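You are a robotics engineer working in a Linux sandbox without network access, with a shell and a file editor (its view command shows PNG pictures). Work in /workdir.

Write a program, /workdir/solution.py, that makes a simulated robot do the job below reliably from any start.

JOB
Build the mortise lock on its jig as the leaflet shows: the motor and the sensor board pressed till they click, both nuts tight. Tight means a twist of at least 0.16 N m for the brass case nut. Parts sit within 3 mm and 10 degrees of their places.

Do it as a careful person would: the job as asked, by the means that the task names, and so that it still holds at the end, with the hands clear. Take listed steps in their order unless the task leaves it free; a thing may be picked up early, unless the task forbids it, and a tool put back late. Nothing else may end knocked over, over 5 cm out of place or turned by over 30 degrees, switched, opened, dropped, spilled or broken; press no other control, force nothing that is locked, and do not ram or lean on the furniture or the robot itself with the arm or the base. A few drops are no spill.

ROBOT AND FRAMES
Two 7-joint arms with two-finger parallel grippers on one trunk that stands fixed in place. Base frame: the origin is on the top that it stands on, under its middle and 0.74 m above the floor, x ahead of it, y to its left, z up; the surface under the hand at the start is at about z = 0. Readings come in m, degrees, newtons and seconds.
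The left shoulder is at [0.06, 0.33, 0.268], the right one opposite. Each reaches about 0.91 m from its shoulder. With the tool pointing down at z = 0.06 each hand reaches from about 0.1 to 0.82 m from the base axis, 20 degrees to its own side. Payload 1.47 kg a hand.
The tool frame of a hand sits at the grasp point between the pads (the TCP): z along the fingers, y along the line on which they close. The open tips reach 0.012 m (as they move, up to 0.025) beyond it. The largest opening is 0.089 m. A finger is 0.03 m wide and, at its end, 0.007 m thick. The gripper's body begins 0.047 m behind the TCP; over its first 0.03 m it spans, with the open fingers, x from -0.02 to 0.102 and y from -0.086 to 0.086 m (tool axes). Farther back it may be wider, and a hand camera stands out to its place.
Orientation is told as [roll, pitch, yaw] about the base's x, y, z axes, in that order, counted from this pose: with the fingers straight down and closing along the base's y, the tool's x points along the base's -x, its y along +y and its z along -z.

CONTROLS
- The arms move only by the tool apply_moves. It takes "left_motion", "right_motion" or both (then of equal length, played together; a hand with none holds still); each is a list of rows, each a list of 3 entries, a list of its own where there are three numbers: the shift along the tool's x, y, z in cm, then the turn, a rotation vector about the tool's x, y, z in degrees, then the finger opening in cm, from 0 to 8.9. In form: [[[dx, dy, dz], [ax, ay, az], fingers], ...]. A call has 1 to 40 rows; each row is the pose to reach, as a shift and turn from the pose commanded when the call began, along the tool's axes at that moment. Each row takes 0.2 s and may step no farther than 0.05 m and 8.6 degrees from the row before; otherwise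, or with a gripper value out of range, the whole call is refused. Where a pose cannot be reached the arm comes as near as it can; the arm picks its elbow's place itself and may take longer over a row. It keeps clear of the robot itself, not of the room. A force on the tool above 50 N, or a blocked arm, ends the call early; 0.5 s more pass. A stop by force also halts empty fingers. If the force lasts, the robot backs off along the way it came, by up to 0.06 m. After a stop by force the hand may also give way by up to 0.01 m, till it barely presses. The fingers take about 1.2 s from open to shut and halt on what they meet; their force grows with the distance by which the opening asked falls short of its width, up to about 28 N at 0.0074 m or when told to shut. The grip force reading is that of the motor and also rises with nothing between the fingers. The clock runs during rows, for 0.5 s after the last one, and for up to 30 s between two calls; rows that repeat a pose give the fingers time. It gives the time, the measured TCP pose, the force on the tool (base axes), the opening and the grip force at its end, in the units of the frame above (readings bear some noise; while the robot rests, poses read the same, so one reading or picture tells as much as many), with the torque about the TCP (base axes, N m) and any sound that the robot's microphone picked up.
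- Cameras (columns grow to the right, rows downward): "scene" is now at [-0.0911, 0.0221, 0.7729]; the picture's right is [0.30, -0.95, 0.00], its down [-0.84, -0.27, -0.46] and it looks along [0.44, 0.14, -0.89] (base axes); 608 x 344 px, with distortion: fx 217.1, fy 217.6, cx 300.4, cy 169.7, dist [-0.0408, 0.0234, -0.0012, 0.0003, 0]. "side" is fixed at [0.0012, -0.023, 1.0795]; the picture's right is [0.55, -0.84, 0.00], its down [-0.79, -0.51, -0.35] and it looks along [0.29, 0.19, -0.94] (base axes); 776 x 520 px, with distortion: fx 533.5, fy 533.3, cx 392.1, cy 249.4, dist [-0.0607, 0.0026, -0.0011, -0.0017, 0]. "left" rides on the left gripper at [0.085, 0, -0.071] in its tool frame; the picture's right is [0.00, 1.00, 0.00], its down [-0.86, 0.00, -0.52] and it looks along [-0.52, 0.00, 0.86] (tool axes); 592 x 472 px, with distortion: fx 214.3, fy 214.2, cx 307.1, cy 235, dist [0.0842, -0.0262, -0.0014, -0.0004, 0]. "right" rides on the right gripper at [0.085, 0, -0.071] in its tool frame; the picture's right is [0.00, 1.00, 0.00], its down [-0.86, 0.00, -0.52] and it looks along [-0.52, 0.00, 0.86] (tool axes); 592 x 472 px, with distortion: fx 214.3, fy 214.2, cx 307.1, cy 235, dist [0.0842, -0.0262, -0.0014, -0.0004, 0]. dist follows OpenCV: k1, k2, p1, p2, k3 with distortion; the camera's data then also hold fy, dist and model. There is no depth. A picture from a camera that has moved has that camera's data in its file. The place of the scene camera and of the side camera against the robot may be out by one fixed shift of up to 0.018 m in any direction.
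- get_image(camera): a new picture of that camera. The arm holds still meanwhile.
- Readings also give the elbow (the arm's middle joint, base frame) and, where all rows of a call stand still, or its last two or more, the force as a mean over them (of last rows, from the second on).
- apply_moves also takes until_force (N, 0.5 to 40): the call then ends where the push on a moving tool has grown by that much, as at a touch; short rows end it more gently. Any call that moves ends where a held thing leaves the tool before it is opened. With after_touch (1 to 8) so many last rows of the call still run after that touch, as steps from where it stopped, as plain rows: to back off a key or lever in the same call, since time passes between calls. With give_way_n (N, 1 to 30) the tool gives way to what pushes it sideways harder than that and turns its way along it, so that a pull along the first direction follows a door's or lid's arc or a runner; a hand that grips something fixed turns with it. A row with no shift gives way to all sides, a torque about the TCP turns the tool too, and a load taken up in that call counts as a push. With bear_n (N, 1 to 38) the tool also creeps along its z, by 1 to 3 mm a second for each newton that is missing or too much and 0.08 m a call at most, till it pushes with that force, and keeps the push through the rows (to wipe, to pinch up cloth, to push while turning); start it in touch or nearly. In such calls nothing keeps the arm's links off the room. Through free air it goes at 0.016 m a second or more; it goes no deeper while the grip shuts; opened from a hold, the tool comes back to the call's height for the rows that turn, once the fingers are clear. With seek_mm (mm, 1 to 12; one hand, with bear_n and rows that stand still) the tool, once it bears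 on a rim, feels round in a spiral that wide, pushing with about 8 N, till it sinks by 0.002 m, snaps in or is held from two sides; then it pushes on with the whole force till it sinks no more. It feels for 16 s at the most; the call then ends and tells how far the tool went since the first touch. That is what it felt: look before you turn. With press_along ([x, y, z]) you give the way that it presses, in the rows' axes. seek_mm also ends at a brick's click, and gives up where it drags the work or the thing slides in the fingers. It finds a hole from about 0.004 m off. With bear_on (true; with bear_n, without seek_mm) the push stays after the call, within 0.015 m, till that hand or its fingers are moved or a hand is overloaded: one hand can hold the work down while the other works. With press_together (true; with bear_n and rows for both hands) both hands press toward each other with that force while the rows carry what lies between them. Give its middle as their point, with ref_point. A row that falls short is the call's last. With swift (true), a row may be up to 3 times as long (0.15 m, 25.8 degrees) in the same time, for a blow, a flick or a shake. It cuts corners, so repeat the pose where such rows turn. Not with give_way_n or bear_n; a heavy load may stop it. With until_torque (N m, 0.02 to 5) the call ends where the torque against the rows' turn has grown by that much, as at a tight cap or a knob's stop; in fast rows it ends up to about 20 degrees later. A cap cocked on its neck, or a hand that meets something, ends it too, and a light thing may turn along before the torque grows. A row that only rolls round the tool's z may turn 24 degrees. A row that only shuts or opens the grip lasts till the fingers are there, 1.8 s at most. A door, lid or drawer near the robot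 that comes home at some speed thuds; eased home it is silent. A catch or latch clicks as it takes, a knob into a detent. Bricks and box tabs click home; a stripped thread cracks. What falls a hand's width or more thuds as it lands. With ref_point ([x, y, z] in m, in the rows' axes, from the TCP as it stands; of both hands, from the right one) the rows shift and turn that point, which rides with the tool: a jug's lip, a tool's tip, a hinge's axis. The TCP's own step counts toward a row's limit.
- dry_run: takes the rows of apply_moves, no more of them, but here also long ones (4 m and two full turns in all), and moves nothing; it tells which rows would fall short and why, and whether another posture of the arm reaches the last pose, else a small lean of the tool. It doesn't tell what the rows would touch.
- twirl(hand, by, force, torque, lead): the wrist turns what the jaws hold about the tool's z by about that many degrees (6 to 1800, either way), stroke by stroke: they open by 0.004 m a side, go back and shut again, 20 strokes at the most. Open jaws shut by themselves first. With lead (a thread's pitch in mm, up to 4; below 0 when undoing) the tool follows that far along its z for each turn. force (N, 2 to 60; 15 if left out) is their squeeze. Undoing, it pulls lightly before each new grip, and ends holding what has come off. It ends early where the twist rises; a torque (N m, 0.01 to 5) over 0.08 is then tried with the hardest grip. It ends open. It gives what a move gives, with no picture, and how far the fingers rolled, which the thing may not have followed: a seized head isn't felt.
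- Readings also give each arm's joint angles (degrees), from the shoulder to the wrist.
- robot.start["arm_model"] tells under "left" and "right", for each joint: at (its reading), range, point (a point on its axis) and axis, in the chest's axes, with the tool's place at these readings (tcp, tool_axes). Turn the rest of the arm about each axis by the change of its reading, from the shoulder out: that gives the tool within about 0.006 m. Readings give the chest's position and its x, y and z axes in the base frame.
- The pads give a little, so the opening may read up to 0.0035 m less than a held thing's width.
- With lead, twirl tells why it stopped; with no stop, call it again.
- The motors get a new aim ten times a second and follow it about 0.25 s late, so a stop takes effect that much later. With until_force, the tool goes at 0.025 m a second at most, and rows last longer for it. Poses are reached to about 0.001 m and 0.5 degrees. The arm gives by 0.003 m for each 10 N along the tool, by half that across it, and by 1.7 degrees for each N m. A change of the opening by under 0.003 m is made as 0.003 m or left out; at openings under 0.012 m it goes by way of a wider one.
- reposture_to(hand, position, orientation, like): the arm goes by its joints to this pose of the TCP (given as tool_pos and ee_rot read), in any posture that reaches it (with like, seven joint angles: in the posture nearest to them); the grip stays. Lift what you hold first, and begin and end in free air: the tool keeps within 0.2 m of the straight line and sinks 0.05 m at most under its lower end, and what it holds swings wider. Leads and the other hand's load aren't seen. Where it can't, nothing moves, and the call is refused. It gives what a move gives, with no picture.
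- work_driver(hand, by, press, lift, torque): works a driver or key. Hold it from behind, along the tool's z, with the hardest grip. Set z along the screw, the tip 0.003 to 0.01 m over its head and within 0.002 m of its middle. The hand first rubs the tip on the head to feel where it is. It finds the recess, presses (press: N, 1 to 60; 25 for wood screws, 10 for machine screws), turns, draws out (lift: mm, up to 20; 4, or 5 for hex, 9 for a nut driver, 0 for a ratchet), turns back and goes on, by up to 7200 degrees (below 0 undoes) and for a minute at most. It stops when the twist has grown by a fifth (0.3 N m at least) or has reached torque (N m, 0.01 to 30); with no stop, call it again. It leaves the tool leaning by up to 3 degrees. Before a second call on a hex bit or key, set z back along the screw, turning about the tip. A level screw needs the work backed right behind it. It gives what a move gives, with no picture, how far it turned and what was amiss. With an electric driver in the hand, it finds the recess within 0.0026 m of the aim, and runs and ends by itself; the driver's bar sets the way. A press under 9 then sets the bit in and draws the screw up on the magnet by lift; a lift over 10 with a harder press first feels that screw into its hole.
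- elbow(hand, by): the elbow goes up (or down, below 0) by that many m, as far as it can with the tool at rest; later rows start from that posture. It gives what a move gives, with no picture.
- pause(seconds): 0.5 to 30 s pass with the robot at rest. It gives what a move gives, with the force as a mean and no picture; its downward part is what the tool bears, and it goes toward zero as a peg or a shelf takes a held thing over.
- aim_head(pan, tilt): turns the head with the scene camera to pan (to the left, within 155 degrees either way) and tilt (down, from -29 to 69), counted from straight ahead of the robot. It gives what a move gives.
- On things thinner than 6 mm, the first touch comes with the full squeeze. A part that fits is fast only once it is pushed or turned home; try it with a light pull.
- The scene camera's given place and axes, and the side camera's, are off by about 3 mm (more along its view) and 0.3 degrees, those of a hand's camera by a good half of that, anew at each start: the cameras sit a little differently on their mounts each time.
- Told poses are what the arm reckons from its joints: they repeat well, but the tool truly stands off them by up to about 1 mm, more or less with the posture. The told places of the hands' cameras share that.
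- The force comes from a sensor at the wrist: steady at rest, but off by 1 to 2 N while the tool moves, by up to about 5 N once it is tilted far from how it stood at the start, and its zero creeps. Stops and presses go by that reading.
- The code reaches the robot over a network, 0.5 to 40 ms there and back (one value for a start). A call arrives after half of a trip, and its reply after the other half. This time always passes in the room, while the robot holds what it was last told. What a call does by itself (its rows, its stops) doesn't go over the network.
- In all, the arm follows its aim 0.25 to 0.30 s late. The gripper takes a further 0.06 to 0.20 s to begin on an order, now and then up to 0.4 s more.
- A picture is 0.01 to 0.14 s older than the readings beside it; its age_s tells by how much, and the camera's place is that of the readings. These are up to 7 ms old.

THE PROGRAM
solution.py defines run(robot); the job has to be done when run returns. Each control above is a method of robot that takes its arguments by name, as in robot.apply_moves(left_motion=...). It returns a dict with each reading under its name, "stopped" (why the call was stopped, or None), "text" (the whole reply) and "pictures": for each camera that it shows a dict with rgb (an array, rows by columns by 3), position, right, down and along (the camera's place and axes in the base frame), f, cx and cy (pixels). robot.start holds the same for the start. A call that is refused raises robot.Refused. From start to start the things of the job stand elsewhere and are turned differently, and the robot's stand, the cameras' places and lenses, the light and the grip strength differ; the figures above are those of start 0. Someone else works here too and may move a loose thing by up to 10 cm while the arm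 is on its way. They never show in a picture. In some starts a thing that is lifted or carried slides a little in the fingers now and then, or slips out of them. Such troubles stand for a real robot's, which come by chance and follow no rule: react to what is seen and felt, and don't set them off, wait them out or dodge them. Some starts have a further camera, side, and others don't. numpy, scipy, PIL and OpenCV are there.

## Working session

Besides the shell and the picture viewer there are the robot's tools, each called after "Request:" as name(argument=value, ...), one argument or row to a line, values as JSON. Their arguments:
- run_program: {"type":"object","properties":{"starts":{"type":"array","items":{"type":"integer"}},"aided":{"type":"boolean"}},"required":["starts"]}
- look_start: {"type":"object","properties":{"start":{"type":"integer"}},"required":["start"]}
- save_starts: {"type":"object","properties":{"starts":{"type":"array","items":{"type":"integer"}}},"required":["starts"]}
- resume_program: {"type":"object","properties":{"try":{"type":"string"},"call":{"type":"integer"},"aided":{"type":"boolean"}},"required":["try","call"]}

Start 0 reads:
t: 0.0
left_tool_pos: [0.4334, 0.4721, 0.3038]
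left_ee_rot: [0.0, 0.0, -0.2]
left_ft_force: [0.0, 0.0, 0.0]
left_moment: [0.0, 0.0, 0.0]
left_opening: 0.0887
left_grip_force: 0.1
left_joint angles: [-27.5, -15.6, 5.8, 120.5, 1.6, 75.0, 157.5]
left_elbow: [0.038, 0.312, 0.5641]
right_tool_pos: [0.5163, 0.0064, 0.2952]
right_ee_rot: [0.0, 0.0, 0.0]
right_ft_force: [0.0, 0.0, 0.0]
right_moment: [0.0, 0.0, 0.0]
right_opening: 0.0887
right_grip_force: 0.1
right_joint angles: [19.6, 18.9, 20.9, 82.9, -6.8, 79.4, -139.3]
right_elbow: [0.187, -0.2648, 0.5293]
chest position: [0.0001, -0.0, 0.268]
chest axes: [[1.0, -0.0004, 0.0], [0.0004, 1.0, 0.0], [0.0, 0.0, 1.0]]
head pan, tilt: [17.7, 62.4]
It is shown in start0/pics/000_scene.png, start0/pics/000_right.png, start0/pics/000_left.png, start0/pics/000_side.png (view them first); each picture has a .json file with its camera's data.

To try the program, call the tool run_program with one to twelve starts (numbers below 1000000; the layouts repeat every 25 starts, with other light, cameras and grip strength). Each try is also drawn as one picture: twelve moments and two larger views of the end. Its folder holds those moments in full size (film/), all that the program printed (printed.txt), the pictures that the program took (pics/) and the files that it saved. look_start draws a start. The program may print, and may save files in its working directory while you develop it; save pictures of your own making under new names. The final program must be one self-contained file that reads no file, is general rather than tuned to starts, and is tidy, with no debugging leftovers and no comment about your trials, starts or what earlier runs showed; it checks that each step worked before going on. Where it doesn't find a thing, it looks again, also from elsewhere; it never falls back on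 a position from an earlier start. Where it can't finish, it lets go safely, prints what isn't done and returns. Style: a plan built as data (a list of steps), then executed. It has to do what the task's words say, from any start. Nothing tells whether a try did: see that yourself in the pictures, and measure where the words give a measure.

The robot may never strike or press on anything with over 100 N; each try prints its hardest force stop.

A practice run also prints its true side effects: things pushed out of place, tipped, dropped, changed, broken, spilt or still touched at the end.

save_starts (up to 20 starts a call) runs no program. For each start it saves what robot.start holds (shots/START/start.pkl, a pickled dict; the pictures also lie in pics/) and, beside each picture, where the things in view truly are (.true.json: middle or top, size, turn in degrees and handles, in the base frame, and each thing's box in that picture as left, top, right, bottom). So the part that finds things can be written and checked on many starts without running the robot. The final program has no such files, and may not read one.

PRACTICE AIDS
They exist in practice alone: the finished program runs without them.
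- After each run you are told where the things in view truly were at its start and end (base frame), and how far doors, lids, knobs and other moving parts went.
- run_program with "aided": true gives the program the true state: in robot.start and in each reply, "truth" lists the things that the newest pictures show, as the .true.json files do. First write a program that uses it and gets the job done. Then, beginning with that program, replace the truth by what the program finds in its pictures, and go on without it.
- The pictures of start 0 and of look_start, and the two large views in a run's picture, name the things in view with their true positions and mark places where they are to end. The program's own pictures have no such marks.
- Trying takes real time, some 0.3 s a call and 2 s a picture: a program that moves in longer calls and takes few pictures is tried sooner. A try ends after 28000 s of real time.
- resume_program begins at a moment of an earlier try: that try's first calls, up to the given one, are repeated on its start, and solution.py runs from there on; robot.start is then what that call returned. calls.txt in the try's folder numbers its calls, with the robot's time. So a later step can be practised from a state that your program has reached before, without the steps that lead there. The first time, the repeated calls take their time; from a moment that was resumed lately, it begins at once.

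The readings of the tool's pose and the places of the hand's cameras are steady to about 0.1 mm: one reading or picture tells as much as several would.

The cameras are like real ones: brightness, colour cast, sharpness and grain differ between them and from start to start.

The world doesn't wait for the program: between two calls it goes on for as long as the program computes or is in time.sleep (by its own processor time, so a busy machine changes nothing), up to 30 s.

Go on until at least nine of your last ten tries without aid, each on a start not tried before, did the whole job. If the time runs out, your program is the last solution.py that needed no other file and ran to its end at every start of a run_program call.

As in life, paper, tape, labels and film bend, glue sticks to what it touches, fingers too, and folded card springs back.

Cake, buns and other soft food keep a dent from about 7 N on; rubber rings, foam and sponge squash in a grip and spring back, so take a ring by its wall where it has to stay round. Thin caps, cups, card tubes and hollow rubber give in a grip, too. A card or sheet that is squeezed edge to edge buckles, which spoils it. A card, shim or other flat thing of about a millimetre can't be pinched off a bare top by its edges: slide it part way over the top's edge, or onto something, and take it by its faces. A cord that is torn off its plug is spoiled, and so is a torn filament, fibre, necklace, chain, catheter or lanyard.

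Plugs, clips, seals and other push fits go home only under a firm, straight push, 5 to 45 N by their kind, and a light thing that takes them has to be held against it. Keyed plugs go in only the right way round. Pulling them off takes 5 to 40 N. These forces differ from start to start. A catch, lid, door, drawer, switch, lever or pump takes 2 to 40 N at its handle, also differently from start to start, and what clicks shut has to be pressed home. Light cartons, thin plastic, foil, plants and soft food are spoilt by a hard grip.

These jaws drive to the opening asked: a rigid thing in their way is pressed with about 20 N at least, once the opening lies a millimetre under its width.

```bash
cd /workdir; ls -laR . | head -50; cat start0/pics/*.json; nproc; free -g; python3 -V; pip list 2>/dev/null
```

```text
.:
total 16
drwxr-xr-x  4 agent agent 4096 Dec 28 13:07 .
drwxr-xr-x 22 root  root  4096 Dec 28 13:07 ..
drwxr-xr-x  2 agent agent 4096 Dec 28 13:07 pics
drwxr-xr-x  3 agent agent 4096 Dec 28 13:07 start0

./pics:
total 8
drwxr-xr-x 2 agent agent 4096 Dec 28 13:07 .
drwxr-xr-x 4 agent agent 4096 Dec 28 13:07 ..

./start0:
total 12
drwxr-xr-x 3 agent agent 4096 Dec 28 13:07 .
drwxr-xr-x 4 agent agent 4096 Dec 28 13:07 ..
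drwxr-xr-x 2 agent agent 4096 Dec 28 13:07 pics

./start0/pics:
total 1768
drwxr-xr-x 2 agent agent   4096 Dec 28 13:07 .
drwxr-xr-x 3 agent agent   4096 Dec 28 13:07 ..
-rw-r--r-- 1 agent agent    274 Jan  1  1970 000_left.json
-rw-r--r-- 1 agent agent 410890 Jan  1  1970 000_left.png
-rw-r--r-- 1 agent agent    273 Jan  1  1970 000_right.json
-rw-r--r-- 1 agent agent 389641 Jan  1  1970 000_right.png
-rw-r--r-- 1 agent agent    274 Jan  1  1970 000_scene.json
-rw-r--r-- 1 agent agent 309155 Jan  1  1970 000_scene.png
-rw-r--r-- 1 agent agent    278 Jan  1  1970 000_side.json
-rw-r--r-- 1 agent agent 663920 Jan  1  1970 000_side.png
{"position": [0.3483, 0.4726, 0.3737], "right": [0.0041, 1.0, 0.0003], "down": [0.855, -0.0036, 0.5185], "along": [0.5185, -0.0019, -0.855], "f": 214.3, "cx": 307.1, "cy": 235.0, "fy": 214.2, "dist": [0.0842, -0.0262, -0.0014, -0.0004, 0], "model": "radial", "age_s": 0.047}{"position": [0.4309, 0.0066, 0.3671], "right": [0.0001, 1.0, 0.0003], "down": [0.855, -0.0003, 0.5185], "along": [0.5185, 0.0002, -0.855], "f": 214.3, "cx": 307.1, "cy": 235.0, "fy": 214.2, "dist": [0.0842, -0.0262, -0.0014, -0.0004, 0], "model": "radial", "age_s": 0.044}{"position": [-0.0911, 0.0221, 0.7729], "right": [0.3037, -0.9528, 0.0], "down": [-0.844, -0.269, -0.4639], "along": [0.442, 0.1409, -0.8859], "f": 217.1, "cx": 300.4, "cy": 169.7, "fy": 217.6, "dist": [-0.0408, 0.0234, -0.0012, 0.0003, 0], "model": "radial", "age_s": 0.03}{"position": [0.0012, -0.023, 1.0795], "right": [0.5463, -0.8376, 0.0], "down": [-0.7861, -0.5128, -0.3452], "along": [0.2891, 0.1886, -0.9385], "f": 533.5, "cx": 392.1, "cy": 249.4, "fy": 533.3, "dist": [-0.0607, 0.0026, -0.0011, -0.0017, 0], "model": "radial", "age_s": 0.087}2
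               total        used        free      shared  buff/cache   available
Mem:               3           0           3           0           0           3
Swap:              0           0           0
Python 3.13.15
```

View /workdir/start0/pics/000_scene.png

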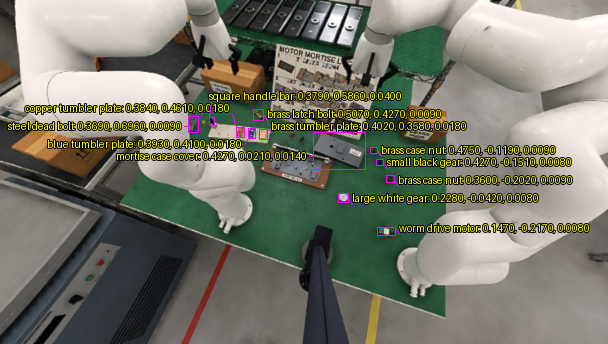

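View /workdir/start0/pics/000_right.png

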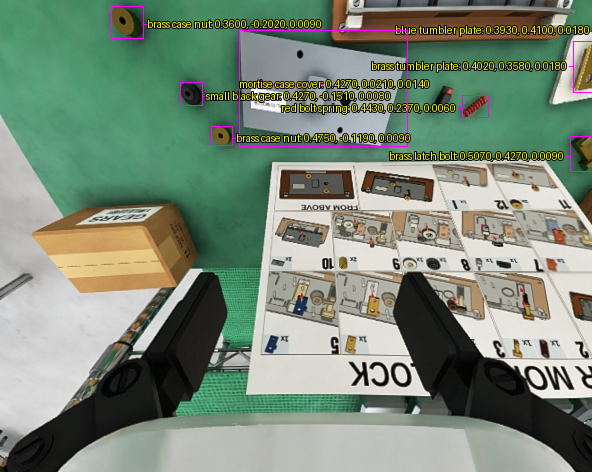

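View /workdir/start0/pics/000_left.png

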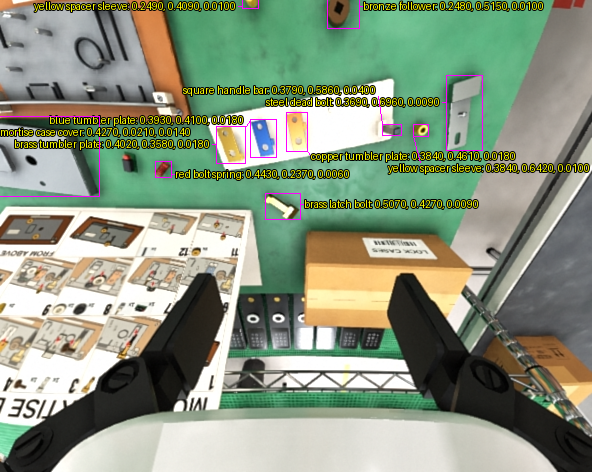

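View /workdir/start0/pics/000_side.png

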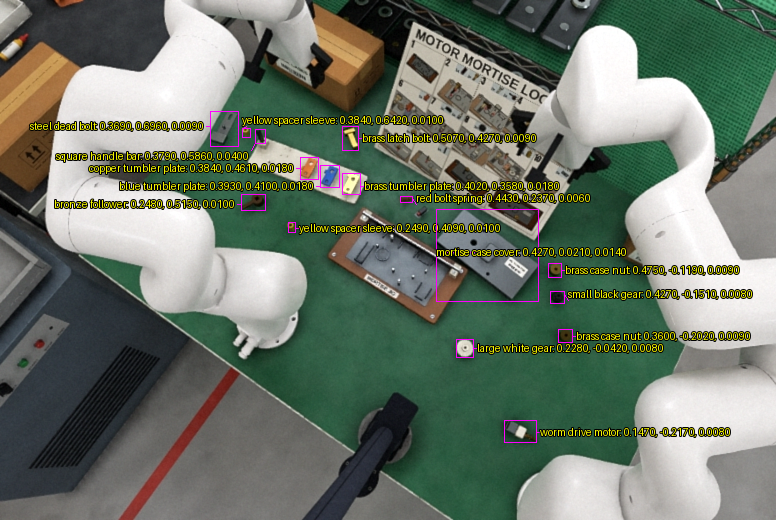

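Request:
save_starts(
  starts=[0,1,2,3,4,5,6,7,8,9,10,11],
)

```text
shots/0: start.pkl, pics/000_scene.true.json, pics/000_right.true.json, pics/000_left.true.json, pics/000_side.true.json
shots/1: start.pkl, pics/000_scene.true.json, pics/000_right.true.json, pics/000_left.true.json, pics/000_side.true.json
shots/2: start.pkl, pics/000_scene.true.json, pics/000_right.true.json, pics/000_left.true.json, pics/000_side.true.json
shots/3: start.pkl, pics/000_scene.true.json, pics/000_right.true.json, pics/000_left.true.json, pics/000_side.true.json
shots/4: start.pkl, pics/000_scene.true.json, pics/000_right.true.json, pics/000_left.true.json, pics/000_side.true.json
shots/5: start.pkl, pics/000_scene.true.json, pics/000_right.true.json, pics/000_left.true.json, pics/000_side.true.json
shots/6: start.pkl, pics/000_scene.true.json, pics/000_right.true.json, pics/000_left.true.json, pics/000_side.true.json
shots/7: start.pkl, pics/000_scene.true.json, pics/000_right.true.json, pics/000_left.true.json, pics/000_side.true.json
shots/8: start.pkl, pics/000_scene.true.json, pics/000_right.true.json, pics/000_left.true.json, pics/000_side.true.json
shots/9: start.pkl, pics/000_scene.true.json, pics/000_right.true.json, pics/000_left.true.json, pics/000_side.true.json
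shots/10: start.pkl, pics/000_scene.true.json, pics/000_right.true.json, pics/000_left.true.json, pics/000_side.true.json
shots/11: start.pkl, pics/000_scene.true.json, pics/000_right.true.json, pics/000_left.true.json, pics/000_side.true.json
```

```bash
cd /workdir; ls -R shots/0; for c in scene right left side; do echo $c; cat shots/0/pics/000_$c.true.json; echo; done; python3 -c "
import pickle
d=pickle.load(open('shots/0/start.pkl','rb'))
for k,v in d.items():
    if k=='pictures':
        for c,p in v.items():
            print(c,{a:(b.shape if a=='rgb' else b) for a,b in p.items()})
    else: print(k,v)
"; python3 -c "
import cv2,scipy,numpy,PIL;print(cv2.__version__,scipy.__version__,numpy.__version__,PIL.__version__)"; python3 -c "import torch"; python3 -c "import matplotlib";  python3 -c "import sklearn"; which gcc g++ cc
```

```text
shots/0:
pics
start.pkl

shots/0/pics:
000_left.json
000_left.png
000_left.true.json
000_right.json
000_right.png
000_right.true.json
000_scene.json
000_scene.png
000_scene.true.json
000_side.json
000_side.png
000_side.true.json
scene
{"time_s": 0.0, "things": [{"name": "brass latch bolt", "centre": [0.507, 0.427, 0.009], "size": [0.024, 0.062, 0.017], "yaw": -37.0, "tilt": 0, "foot_top_z": [0.0, 0.017], "box": [253, 109, 263, 120]}, {"name": "red bolt spring", "centre": [0.443, 0.237, 0.006], "size": [0.011, 0.026, 0.011], "yaw": -137.0, "tilt": 0, "foot_top_z": [0.0, 0.011]}, {"name": "bronze follower", "centre": [0.248, 0.515, 0.01], "size": [0.052, 0.025, 0.019], "yaw": -23.0, "tilt": 0, "foot_top_z": [0.0, 0.019]}, {"name": "steel dead bolt", "centre": [0.369, 0.696, 0.009], "size": [0.034, 0.088, 0.018], "yaw": 105.0, "tilt": 0, "foot_top_z": [0.0, 0.018], "box": [188, 116, 198, 132]}, {"name": "brass tumbler plate", "centre":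 [0.402, 0.358, 0.018], "size": [0.026, 0.048, 0.004], "yaw": -80.0, "tilt": 0, "foot_top_z": [0.016, 0.02], "box": [259, 129, 267, 139]}, {"name": "blue tumbler plate", "centre": [0.393, 0.41, 0.018], "size": [0.026, 0.048, 0.004], "yaw": -80.0, "tilt": 0, "foot_top_z": [0.016, 0.02], "box": [248, 128, 255, 138]}, {"name": "copper tumbler plate", "centre": [0.384, 0.461, 0.018], "size": [0.026, 0.048, 0.004], "yaw": -80.0, "tilt": 0, "foot_top_z": [0.016, 0.02], "box": [236, 127, 244, 137]}, {"name": "large white gear", "centre": [0.228, -0.042, 0.008], "size": [0.034, 0.034, 0.016], "yaw": -8.0, "tilt": 0, "foot_top_z": [0.0, 0.016], "box": [338, 193, 348, 202]}, {"name": "small black gear", "centre": [0.427, -0.151, 0.008], "size": [0.024, 0.024, 0.016], "yaw": 179.0, "tilt": 0, "foot_top_z": [0.0, 0.016], "box": [376, 159, 383, 165]}, {"name": "yellow spacer sleeve", "centre": [0.384, 0.642, 0.01], "size": [0.013, 0.013, 0.02], "yaw": 157.0, "tilt": 0, "foot_top_z": [0.0, 0.02]}, {"name": "yellow spacer sleeve", "centre": [0.249, 0.409, 0.01], "size": [0.013, 0.013, 0.02], "yaw": -5.0, "tilt": 0, "foot_top_z": [0.0, 0.02]}, {"name": "mortise case cover", "centre": [0.427, 0.021, 0.014], "size": [0.2, 0.097, 0.028], "yaw": -97.0, "tilt": 0, "foot_top_z": [0.0, 0.029], "box": [313, 132, 365, 169]}, {"name": "square handle bar", "centre": [0.379, 0.586, 0.04], "size": [0.008, 0.008, 0.064], "yaw": -80.0, "tilt": 0, "foot_top_z": [0.008, 0.072], "box": [209, 117, 214, 125]}, {"name": "brass case nut", "centre": [0.475, -0.119, 0.009], "size": [0.024, 0.024, 0.018], "yaw": 1.0, "tilt": 0, "foot_top_z": [0.0, 0.018], "box": [370, 147, 377, 153]}, {"name": "brass case nut", "centre": [0.36, -0.202, 0.009], "size": [0.024, 0.024, 0.018], "yaw": -80.0, "tilt": 0, "foot_top_z":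 [0.0, 0.018], "box": [386, 175, 394, 182]}, {"name": "worm drive motor", "centre": [0.147, -0.217, 0.008], "size": [0.02, 0.063, 0.016], "yaw": -175.0, "tilt": 0, "foot_top_z": [0.0, 0.016], "box": [377, 227, 395, 235]}]}
right
{"time_s": 0.0, "things": [{"name": "brass latch bolt", "centre": [0.507, 0.427, 0.009], "size": [0.024, 0.062, 0.017], "yaw": -37.0, "tilt": 0, "foot_top_z": [0.0, 0.017], "box": [570, 136, 607, 171]}, {"name": "red bolt spring", "centre": [0.443, 0.237, 0.006], "size": [0.011, 0.026, 0.011], "yaw": -137.0, "tilt": 0, "foot_top_z": [0.0, 0.011], "box": [462, 95, 488, 117]}, {"name": "bronze follower", "centre": [0.248, 0.515, 0.01], "size": [0.052, 0.025, 0.019], "yaw": -23.0, "tilt": 0, "foot_top_z": [0.0, 0.019]}, {"name": "steel dead bolt", "centre": [0.369, 0.696, 0.009], "size": [0.034, 0.088, 0.018], "yaw": 105.0, "tilt": 0, "foot_top_z": [0.0, 0.018]}, {"name": "brass tumbler plate", "centre": [0.402, 0.358, 0.018], "size": [0.026, 0.048, 0.004], "yaw": -80.0, "tilt": 0, "foot_top_z": [0.016, 0.02], "box": [573, 41, 611, 92]}, {"name": "blue tumbler plate", "centre": [0.393, 0.41, 0.018], "size": [0.026, 0.048, 0.004], "yaw": -80.0, "tilt": 0, "foot_top_z": [0.016, 0.02], "box": [611, 35, 645, 87]}, {"name": "copper tumbler plate", "centre": [0.384, 0.461, 0.018], "size": [0.026, 0.048, 0.004], "yaw": -80.0, "tilt": 0, "foot_top_z": [0.016, 0.02]}, {"name": "large white gear", "centre": [0.228, -0.042, 0.008], "size": [0.034, 0.034, 0.016], "yaw": -8.0, "tilt": 0, "foot_top_z": [0.0, 0.016]}, {"name": "small black gear", "centre": [0.427, -0.151, 0.008], "size": [0.024, 0.024, 0.016], "yaw": 179.0, "tilt": 0, "foot_top_z": [0.0, 0.016], "box": [180, 82, 202, 105]}, {"name": "yellow spacer sleeve", "centre": [0.384, 0.642, 0.01], "size": [0.013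, 0.013, 0.02], "yaw": 157.0, "tilt": 0, "foot_top_z": [0.0, 0.02]}, {"name": "yellow spacer sleeve", "centre": [0.249, 0.409, 0.01], "size": [0.013, 0.013, 0.02], "yaw": -5.0, "tilt": 0, "foot_top_z": [0.0, 0.02]}, {"name": "mortise case cover", "centre": [0.427, 0.021, 0.014], "size": [0.2, 0.097, 0.028], "yaw": -97.0, "tilt": 0, "foot_top_z": [0.0, 0.029], "box": [239, 30, 407, 146]}, {"name": "square handle bar", "centre": [0.379, 0.586, 0.04], "size": [0.008, 0.008, 0.064], "yaw": -80.0, "tilt": 0, "foot_top_z": [0.008, 0.072]}, {"name": "brass case nut", "centre": [0.475, -0.119, 0.009], "size": [0.024, 0.024, 0.018], "yaw": 1.0, "tilt": 0, "foot_top_z": [0.0, 0.018], "box": [211, 126, 232, 145]}, {"name": "brass case nut", "centre": [0.36, -0.202, 0.009], "size": [0.024, 0.024, 0.018], "yaw": -80.0, "tilt": 0, "foot_top_z": [0.0, 0.018], "box": [111, 6, 143, 38]}, {"name": "worm drive motor", "centre": [0.147, -0.217, 0.008], "size": [0.02, 0.063, 0.016], "yaw": -175.0, "tilt": 0, "foot_top_z": [0.0, 0.016]}]}
left
{"time_s": 0.0, "things": [{"name": "brass latch bolt", "centre": [0.507, 0.427, 0.009], "size": [0.024, 0.062, 0.017], "yaw": -37.0, "tilt": 0, "foot_top_z": [0.0, 0.017], "box": [265, 193, 300, 219]}, {"name": "red bolt spring", "centre": [0.443, 0.237, 0.006], "size": [0.011, 0.026, 0.011], "yaw": -137.0, "tilt": 0, "foot_top_z": [0.0, 0.011], "box": [155, 161, 171, 177]}, {"name": "bronze follower", "centre": [0.248, 0.515, 0.01], "size": [0.052, 0.025, 0.019], "yaw": -23.0, "tilt": 0, "foot_top_z": [0.0, 0.019], "box": [327, -42, 359, 28]}, {"name": "steel dead bolt", "centre": [0.369, 0.696, 0.009], "size": [0.034, 0.088, 0.018], "yaw": 105.0, "tilt": 0, "foot_top_z": [0.0, 0.018], "box": [446, 75, 482, 150]}, {"name": "brass tumbler plate", "centre":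 [0.402, 0.358, 0.018], "size": [0.026, 0.048, 0.004], "yaw": -80.0, "tilt": 0, "foot_top_z": [0.016, 0.02], "box": [216, 126, 245, 163]}, {"name": "blue tumbler plate", "centre": [0.393, 0.41, 0.018], "size": [0.026, 0.048, 0.004], "yaw": -80.0, "tilt": 0, "foot_top_z": [0.016, 0.02], "box": [250, 119, 276, 157]}, {"name": "copper tumbler plate", "centre": [0.384, 0.461, 0.018], "size": [0.026, 0.048, 0.004], "yaw": -80.0, "tilt": 0, "foot_top_z": [0.016, 0.02], "box": [286, 112, 307, 151]}, {"name": "large white gear", "centre": [0.228, -0.042, 0.008], "size": [0.034, 0.034, 0.016], "yaw": -8.0, "tilt": 0, "foot_top_z": [0.0, 0.016]}, {"name": "small black gear", "centre": [0.427, -0.151, 0.008], "size": [0.024, 0.024, 0.016], "yaw": 179.0, "tilt": 0, "foot_top_z": [0.0, 0.016]}, {"name": "yellow spacer sleeve", "centre": [0.384, 0.642, 0.01], "size": [0.013, 0.013, 0.02], "yaw": 157.0, "tilt": 0, "foot_top_z": [0.0, 0.02], "box": [413, 124, 428, 136]}, {"name": "yellow spacer sleeve", "centre": [0.249, 0.409, 0.01], "size": [0.013, 0.013, 0.02], "yaw": -5.0, "tilt": 0, "foot_top_z": [0.0, 0.02], "box": [242, -16, 258, 8]}, {"name": "mortise case cover", "centre": [0.427, 0.021, 0.014], "size": [0.2, 0.097, 0.028], "yaw": -97.0, "tilt": 0, "foot_top_z": [0.0, 0.029], "box": [-38, 116, 99, 196]}, {"name": "square handle bar", "centre": [0.379, 0.586, 0.04], "size": [0.008, 0.008, 0.064], "yaw": -80.0, "tilt": 0, "foot_top_z": [0.008, 0.072], "box": [382, 124, 401, 135]}, {"name": "brass case nut", "centre": [0.475, -0.119, 0.009], "size": [0.024, 0.024, 0.018], "yaw": 1.0, "tilt": 0, "foot_top_z": [0.0, 0.018]}, {"name": "brass case nut", "centre": [0.36, -0.202, 0.009], "size": [0.024, 0.024, 0.018], "yaw": -80.0, "tilt": 0, "foot_top_z": [0.0, 0.018]}, {"name": "worm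 drive motor", "centre": [0.147, -0.217, 0.008], "size": [0.02, 0.063, 0.016], "yaw": -175.0, "tilt": 0, "foot_top_z": [0.0, 0.016]}]}
side
{"time_s": 0.0, "things": [{"name": "brass latch bolt", "centre": [0.507, 0.427, 0.009], "size": [0.024, 0.062, 0.017], "yaw": -37.0, "tilt": 0, "foot_top_z": [0.0, 0.017], "box": [342, 126, 358, 150]}, {"name": "red bolt spring", "centre": [0.443, 0.237, 0.006], "size": [0.011, 0.026, 0.011], "yaw": -137.0, "tilt": 0, "foot_top_z": [0.0, 0.011], "box": [400, 196, 412, 202]}, {"name": "bronze follower", "centre": [0.248, 0.515, 0.01], "size": [0.052, 0.025, 0.019], "yaw": -23.0, "tilt": 0, "foot_top_z": [0.0, 0.019], "box": [241, 194, 265, 210]}, {"name": "steel dead bolt", "centre": [0.369, 0.696, 0.009], "size": [0.034, 0.088, 0.018], "yaw": 105.0, "tilt": 0, "foot_top_z": [0.0, 0.018], "box": [210, 111, 238, 146]}, {"name": "brass tumbler plate", "centre": [0.402, 0.358, 0.018], "size": [0.026, 0.048, 0.004], "yaw": -80.0, "tilt": 0, "foot_top_z": [0.016, 0.02], "box": [342, 173, 360, 194]}, {"name": "blue tumbler plate", "centre": [0.393, 0.41, 0.018], "size": [0.026, 0.048, 0.004], "yaw": -80.0, "tilt": 0, "foot_top_z": [0.016, 0.02], "box": [320, 165, 339, 187]}, {"name": "copper tumbler plate", "centre": [0.384, 0.461, 0.018], "size": [0.026, 0.048, 0.004], "yaw": -80.0, "tilt": 0, "foot_top_z": [0.016, 0.02], "box": [300, 157, 318, 179]}, {"name": "large white gear", "centre": [0.228, -0.042, 0.008], "size": [0.034, 0.034, 0.016], "yaw": -8.0, "tilt": 0, "foot_top_z": [0.0, 0.016], "box": [456, 339, 473, 357]}, {"name": "small black gear", "centre": [0.427, -0.151, 0.008], "size": [0.024, 0.024, 0.016], "yaw": 179.0, "tilt": 0, "foot_top_z": [0.0, 0.016], "box": [550, 291, 564, 303]}, {"name": "yellow spacer sleeve", "centre":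 [0.384, 0.642, 0.01], "size": [0.013, 0.013, 0.02], "yaw": 157.0, "tilt": 0, "foot_top_z": [0.0, 0.02], "box": [242, 128, 250, 137]}, {"name": "yellow spacer sleeve", "centre": [0.249, 0.409, 0.01], "size": [0.013, 0.013, 0.02], "yaw": -5.0, "tilt": 0, "foot_top_z": [0.0, 0.02], "box": [288, 222, 295, 232]}, {"name": "mortise case cover", "centre": [0.427, 0.021, 0.014], "size": [0.2, 0.097, 0.028], "yaw": -97.0, "tilt": 0, "foot_top_z": [0.0, 0.029], "box": [436, 209, 538, 301]}, {"name": "square handle bar", "centre": [0.379, 0.586, 0.04], "size": [0.008, 0.008, 0.064], "yaw": -80.0, "tilt": 0, "foot_top_z": [0.008, 0.072], "box": [255, 129, 265, 143]}, {"name": "brass case nut", "centre": [0.475, -0.119, 0.009], "size": [0.024, 0.024, 0.018], "yaw": 1.0, "tilt": 0, "foot_top_z": [0.0, 0.018], "box": [548, 263, 561, 277]}, {"name": "brass case nut", "centre": [0.36, -0.202, 0.009], "size": [0.024, 0.024, 0.018], "yaw": -80.0, "tilt": 0, "foot_top_z": [0.0, 0.018], "box": [558, 329, 572, 342]}, {"name": "worm drive motor", "centre": [0.147, -0.217, 0.008], "size": [0.02, 0.063, 0.016], "yaw": -175.0, "tilt": 0, "foot_top_z": [0.0, 0.016], "box": [504, 420, 536, 442]}]}
stopped None
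text t: 0.0
left_tool_pos: [0.4334, 0.4721, 0.3038]
left_ee_rot: [0.0, 0.0, -0.2]
left_ft_force: [0.0, 0.0, 0.0]
left_moment: [0.0, 0.0, 0.0]
left_opening: 0.0887
left_grip_force: 0.1
left_joint angles: [-27.5, -15.6, 5.8, 120.5, 1.6, 75.0, 157.5]
left_elbow: [0.038, 0.312, 0.5641]
right_tool_pos: [0.5163, 0.0064, 0.2952]
right_ee_rot: [0.0, 0.0, 0.0]
right_ft_force: [0.0, 0.0, 0.0]
right_moment: [0.0, 0.0, 0.0]
right_opening: 0.0887
right_grip_force: 0.1
right_joint angles: [19.6, 18.9, 20.9, 82.9, -6.8, 79.4, -139.3]
right_elbow: [0.187, -0.2648, 0.5293]
chest position: [0.0001, -0.0, 0.268]
chest axes: [[1.0, -0.0004, 0.0], [0.0004, 1.0, 0.0], [0.0, 0.0, 1.0]]
head pan, tilt: [17.7, 62.4]
t 0.0
left_tool_pos [0.4334, 0.4721, 0.3038]
left_ee_rot [0.0, 0.0, -0.2]
left_ft_force [0.0, 0.0, 0.0]
left_moment [0.0, 0.0, 0.0]
left_opening 0.0887
left_grip_force 0.1
left_joint angles [-27.5, -15.6, 5.8, 120.5, 1.6, 75.0, 157.5]
left_elbow [0.038, 0.312, 0.5641]
right_tool_pos [0.5163, 0.0064, 0.2952]
right_ee_rot [0.0, 0.0, 0.0]
right_ft_force [0.0, 0.0, 0.0]
right_moment [0.0, 0.0, 0.0]
right_opening 0.0887
right_grip_force 0.1
right_joint angles [19.6, 18.9, 20.9, 82.9, -6.8, 79.4, -139.3]
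right_elbow [0.187, -0.2648, 0.5293]
chest position [0.0001, -0.0, 0.268]
chest axes [[1.0, -0.0004, 0.0], [0.0004, 1.0, 0.0], [0.0, 0.0, 1.0]]
head pan, tilt [17.7, 62.4]
scene {'position': array([-0.0911,  0.0221,  0.7729]), 'right': array([ 0.3037, -0.9528,  0.    ]), 'down': array([-0.844 , -0.269 , -0.4639]), 'along': array([ 0.442 ,  0.1409, -0.8859]), 'f': 217.1, 'cx': 300.4, 'cy': 169.7, 'fy': 217.6, 'dist': array([-0.0408,  0.0234, -0.0012,  0.0003,  0.    ]), 'model': 'radial', 'age_s': 0.03, 'rgb': (344, 608, 3)}
right {'position': array([0.4309, 0.0066, 0.3671]), 'right': array([1.e-04, 1.e+00, 3.e-04]), 'down': array([ 8.550e-01, -3.000e-04,  5.185e-01]), 'along': array([ 5.185e-01,  2.000e-04, -8.550e-01]), 'f': 214.3, 'cx': 307.1, 'cy': 235.0, 'fy': 214.2, 'dist': array([ 0.0842, -0.0262, -0.0014, -0.0004,  0.    ]), 'model': 'radial', 'age_s': 0.044, 'rgb': (472, 592, 3)}
left {'position': array([0.3483, 0.4726, 0.3737]), 'right': array([4.1e-03, 1.0e+00, 3.0e-04]), 'down': array([ 0.855 , -0.0036,  0.5185]), 'along': array([ 0.5185, -0.0019, -0.855 ]), 'f': 214.3, 'cx': 307.1, 'cy': 235.0, 'fy': 214.2, 'dist': array([ 0.0842, -0.0262, -0.0014, -0.0004,  0.    ]), 'model': 'radial', 'age_s': 0.047, 'rgb': (472, 592, 3)}
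side {'position': array([ 0.0012, -0.023 ,  1.0795]), 'right': array([ 0.5463, -0.8376,  0.    ]), 'down': array([-0.7861, -0.5128, -0.3452]), 'along': array([ 0.2891,  0.1886, -0.9385]), 'f': 533.5, 'cx': 392.1, 'cy': 249.4, 'fy': 533.3, 'dist': array([-0.0607,  0.0026, -0.0011, -0.0017,  0.    ]), 'model': 'radial', 'age_s': 0.087, 'rgb': (520, 776, 3)}
arm_model {'left': {'at': [-27.5, -15.55, 5.84, 120.47, 1.61, 75.0, 157.49], 'range': [[-175.0, 175.0], [-116.0, 118.0], [-175.0, 175.0], [-3.0, 181.0], [-175.0, 175.0], [-95.0, 178.0], [-175.0, 175.0]], 'point': [[0.06, 0.33, 0.0], [0.06, 0.33, 0.0], [-0.0097, 0.2937, 0.2823], [0.0374, 0.3122, 0.2963], [0.3629, 0.4433, 0.2826], [0.3629, 0.4433, 0.2826], [0.4333, 0.4721, 0.1856]], 'axis': [[0.0, 0.0, -1.0], [-0.4617, 0.887, 0.0], [0.2378, 0.1238, -0.9634], [-0.3724, 0.9277, 0.0273], [-0.8938, -0.3664, 0.2587], [-0.3792, 0.9253, 0.0002], [-0.0002, -0.0003, 1.0]], 'slides': [False, False, False, False, False, False, False], 'tcp': [0.4333, 0.4722, 0.0358], 'tool_axes': [[-1.0, 0.0039, -0.0002], [0.0039, 1.0, 0.0003], [0.0002, 0.0003, -1.0]]}, 'right': {'at': [19.58, 18.9, 20.92, 82.91, -6.77, 79.42, -139.3], 'range': [[-175.0, 175.0], [-116.0, 118.0], [-175.0, 175.0], [-3.0, 181.0], [-175.0, 175.0], [-95.0, 178.0], [-175.0, 175.0]], 'point': [[0.06, -0.33, 0.0], [0.06, -0.33, 0.0], [0.1494, -0.2982, 0.2772], [0.1869, -0.265, 0.2613], [0.4587, -0.0431, 0.2741], [0.4587, -0.0431, 0.2741], [0.5163, 0.0065, 0.1771]], 'axis': [[0.0, 0.0, 1.0], [-0.3352, 0.9422, 0.0], [0.3052, 0.1086, 0.9461], [-0.6314, 0.7668, 0.1157], [0.7451, 0.6412, -0.1835], [-0.6523, 0.758, -0.0002], [0.0002, -0.0001, -1.0]], 'slides': [False, False, False, False, False, False, False], 'tcp': [0.5164, 0.0065, 0.0273], 'tool_axes': [[-1.0, -0.0002, -0.0002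], [-0.0002, 1.0, -0.0001], [0.0002, -0.0001, -1.0]]}}
4.12.0 1.16.1 2.3.5 12.3.0Traceback (most recent call last):
  File "<string>", line 1, in <module>
    import torch
ModuleNotFoundError: No module named 'torch'
Traceback (most recent call last):
  File "<string>", line 1, in <module>
    import matplotlib
ModuleNotFoundError: No module named 'matplotlib'
Traceback (most recent call last):
  File "<string>", line 1, in <module>
    import sklearn
ModuleNotFoundError: No module named 'sklearn'
which: no gcc in (/usr/local/sbin:/usr/local/bin:/usr/sbin:/usr/bin:/sbin:/bin)
which: no g++ in (/usr/local/sbin:/usr/local/bin:/usr/sbin:/usr/bin:/sbin:/bin)
which: no cc in (/usr/local/sbin:/usr/local/bin:/usr/sbin:/usr/bin:/sbin:/bin)
```

```bash
cd /workdir; mkdir -p tmp; cat > mont.py <<'E'
import sys,cv2,numpy as np
def mont(files,cols,scale=1.0,out='tmp/m.png'):
    ims=[cv2.imread(f) if isinstance(f,str) else f for f in files]
    ims=[i for i in ims if i is not None]
    ims=[cv2.resize(i,None,fx=scale,fy=scale,interpolation=cv2.INTER_CUBIC if scale>1 else cv2.INTER_AREA) for i in ims]
    h=max(i.shape[0] for i in ims);w=max(i.shape[1] for i in ims)
    rows=(len(ims)+cols-1)//cols
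    M=np.zeros((rows*h,cols*w,3),np.uint8)
    for k,i in enumerate(ims):
        M[k//cols*h:k//cols*h+i.shape[0],k%cols*w:k%cols*w+i.shape[1]]=i
    cv2.imwrite(out,M)
if __name__=='__main__':
    mont(sys.argv[4:],int(sys.argv[2]),float(sys.argv[3]),sys.argv[1])
E
python3 mont.py tmp/m.png 3 1.0 shots/{0,1,2,3,4,5,6,7,8,9,10,11}/pics/000_scene.png
python3 - <<'E'
import json,glob
for s in range(12):
    d=json.load(open(f'/workdir/shots/{s}/pics/000_scene.true.json'))
    print(s)
    for t in d['things']:
        print('   ',t['name'],t['centre'],t['size'],t['yaw'],t['tilt']) if s in (1,2) else None
    print(sorted(t['name'] for t in d['things']) if s>2 and s<5 else len(d['things']))
E
```

```text
0
16
1
    brass latch bolt [0.419, 0.195, 0.009] [0.024, 0.062, 0.017] -1.0 0
    red bolt spring [0.281, 0.47, 0.006] [0.011, 0.026, 0.011] -143.0 0
    bronze follower [0.186, 0.162, 0.01] [0.052, 0.025, 0.019] -75.0 0
    steel dead bolt [0.516, 0.524, 0.009] [0.034, 0.088, 0.018] -18.0 0
    brass tumbler plate [0.373, 0.371, 0.018] [0.026, 0.048, 0.004] -101.0 0
    blue tumbler plate [0.382, 0.422, 0.018] [0.026, 0.048, 0.004] -101.0 0
    copper tumbler plate [0.392, 0.473, 0.018] [0.026, 0.048, 0.004] -101.0 0
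    large white gear [0.266, -0.197, 0.008] [0.034, 0.034, 0.016] 164.0 0
    small black gear [0.397, -0.172, 0.008] [0.024, 0.024, 0.016] 51.0 0
    yellow spacer sleeve [0.187, 0.495, 0.01] [0.013, 0.013, 0.02] 151.0 0
    yellow spacer sleeve [0.408, 0.256, 0.01] [0.013, 0.013, 0.02] -7.0 0
    mortise case cover [0.505, -0.193, 0.014] [0.2, 0.097, 0.028] 89.0 0
    square handle bar [0.433, 0.592, 0.04] [0.008, 0.008, 0.064] -101.0 0
    brass case nut [0.199, 0.068, 0.009] [0.024, 0.024, 0.018] -56.0 0
    brass case nut [0.389, -0.081, 0.009] [0.024, 0.024, 0.018] -87.0 0
    worm drive motor [0.458, 0.065, 0.008] [0.02, 0.063, 0.016] -12.0 0
16
2
    brass latch bolt [0.205, 0.382, 0.009] [0.024, 0.062, 0.017] -11.0 0
    red bolt spring [0.228, 0.546, 0.006] [0.011, 0.026, 0.011] 117.0 0
    bronze follower [0.503, 0.472, 0.01] [0.052, 0.025, 0.019] 89.0 0
    steel dead bolt [0.313, 0.664, 0.009] [0.034, 0.088, 0.018] 143.0 0
    brass tumbler plate [0.415, 0.352, 0.018] [0.026, 0.048, 0.004] -90.0 0
    blue tumbler plate [0.415, 0.404, 0.018] [0.026, 0.048, 0.004] -90.0 0
    copper tumbler plate [0.415, 0.456, 0.018] [0.026, 0.048, 0.004] -90.0 0
    large white gear [0.441, 0.18, 0.008] [0.034, 0.034, 0.016] -177.0 0
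    small black gear [0.388, 0.079, 0.008] [0.024, 0.024, 0.016] 135.0 0
    yellow spacer sleeve [0.465, 0.298, 0.01] [0.013, 0.013, 0.02] 83.0 0
    yellow spacer sleeve [0.474, 0.385, 0.01] [0.013, 0.013, 0.02] -52.0 0
    mortise case cover [0.513, -0.238, 0.014] [0.2, 0.097, 0.028] 90.0 0
    square handle bar [0.433, 0.58, 0.04] [0.008, 0.008, 0.064] -90.0 0
    brass case nut [0.213, -0.036, 0.009] [0.024, 0.024, 0.018] 35.0 0
    brass case nut [0.464, -0.008, 0.009] [0.024, 0.024, 0.018] 88.0 0
    worm drive motor [0.156, -0.156, 0.008] [0.02, 0.063, 0.016] 162.0 0
16
3
['blue tumbler plate', 'brass case nut', 'brass case nut', 'brass latch bolt', 'brass tumbler plate', 'bronze follower', 'copper tumbler plate', 'large white gear', 'mortise case cover', 'red bolt spring', 'small black gear', 'square handle bar', 'steel dead bolt', 'worm drive motor', 'yellow spacer sleeve', 'yellow spacer sleeve']
4
['blue tumbler plate', 'brass case nut', 'brass case nut', 'brass latch bolt', 'brass tumbler plate', 'bronze follower', 'copper tumbler plate', 'large white gear', 'mortise case cover', 'red bolt spring', 'small black gear', 'square handle bar', 'steel dead bolt', 'worm drive motor', 'yellow spacer sleeve', 'yellow spacer sleeve']
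5
16
6
16
7
16
8
16
9
16
10
16
11
16
```

View /workdir/tmp/m.png

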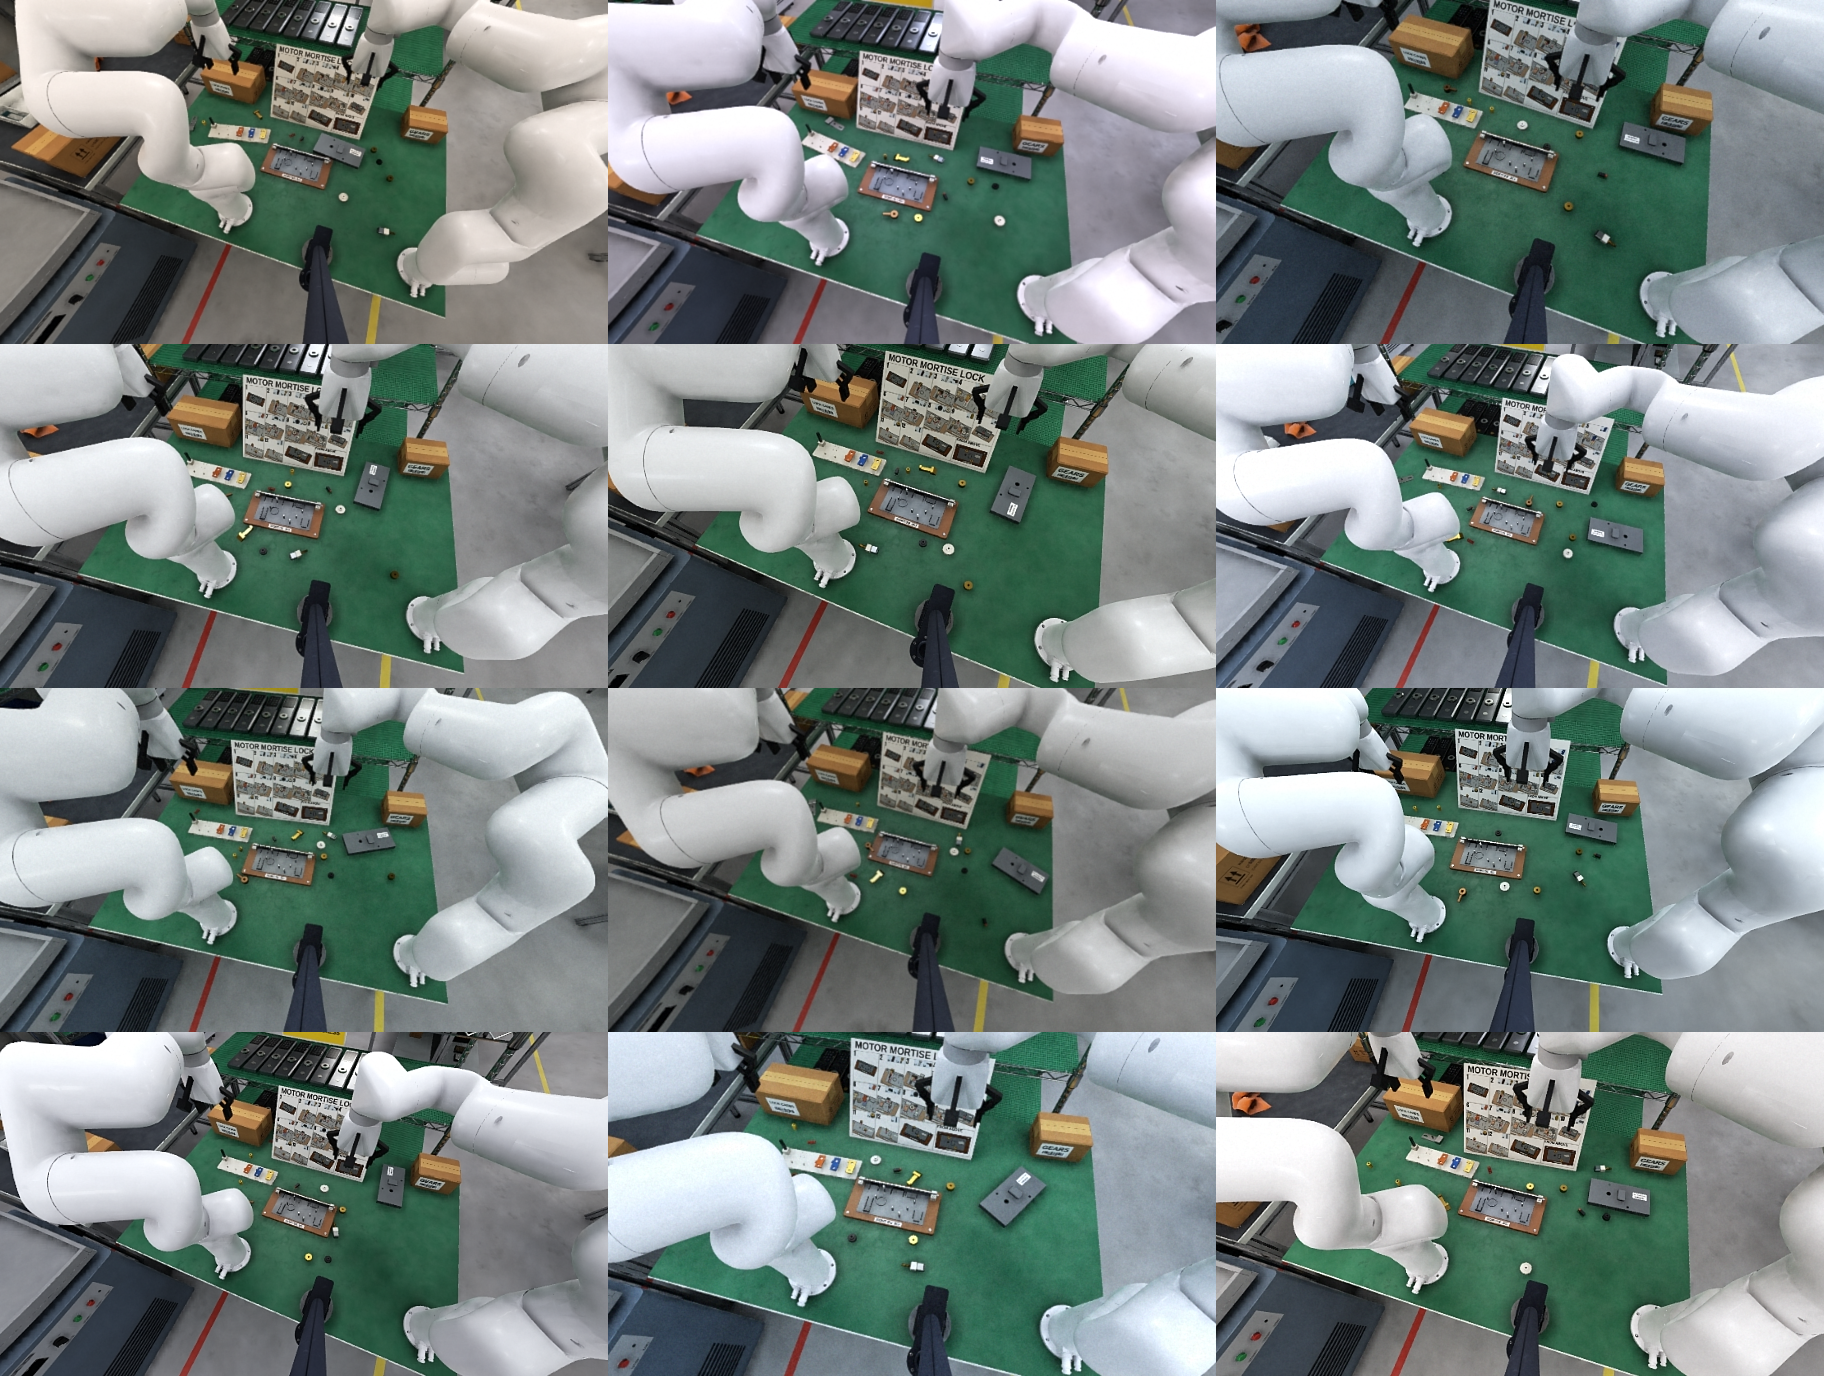

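```bash
cd /workdir; python3 mont.py tmp/m.png 2 1.6 shots/0/pics/000_right.png shots/0/pics/000_left.png; python3 mont.py tmp/m2.png 1 2.2 shots/0/pics/000_side.png
```

```text
(no output)
```

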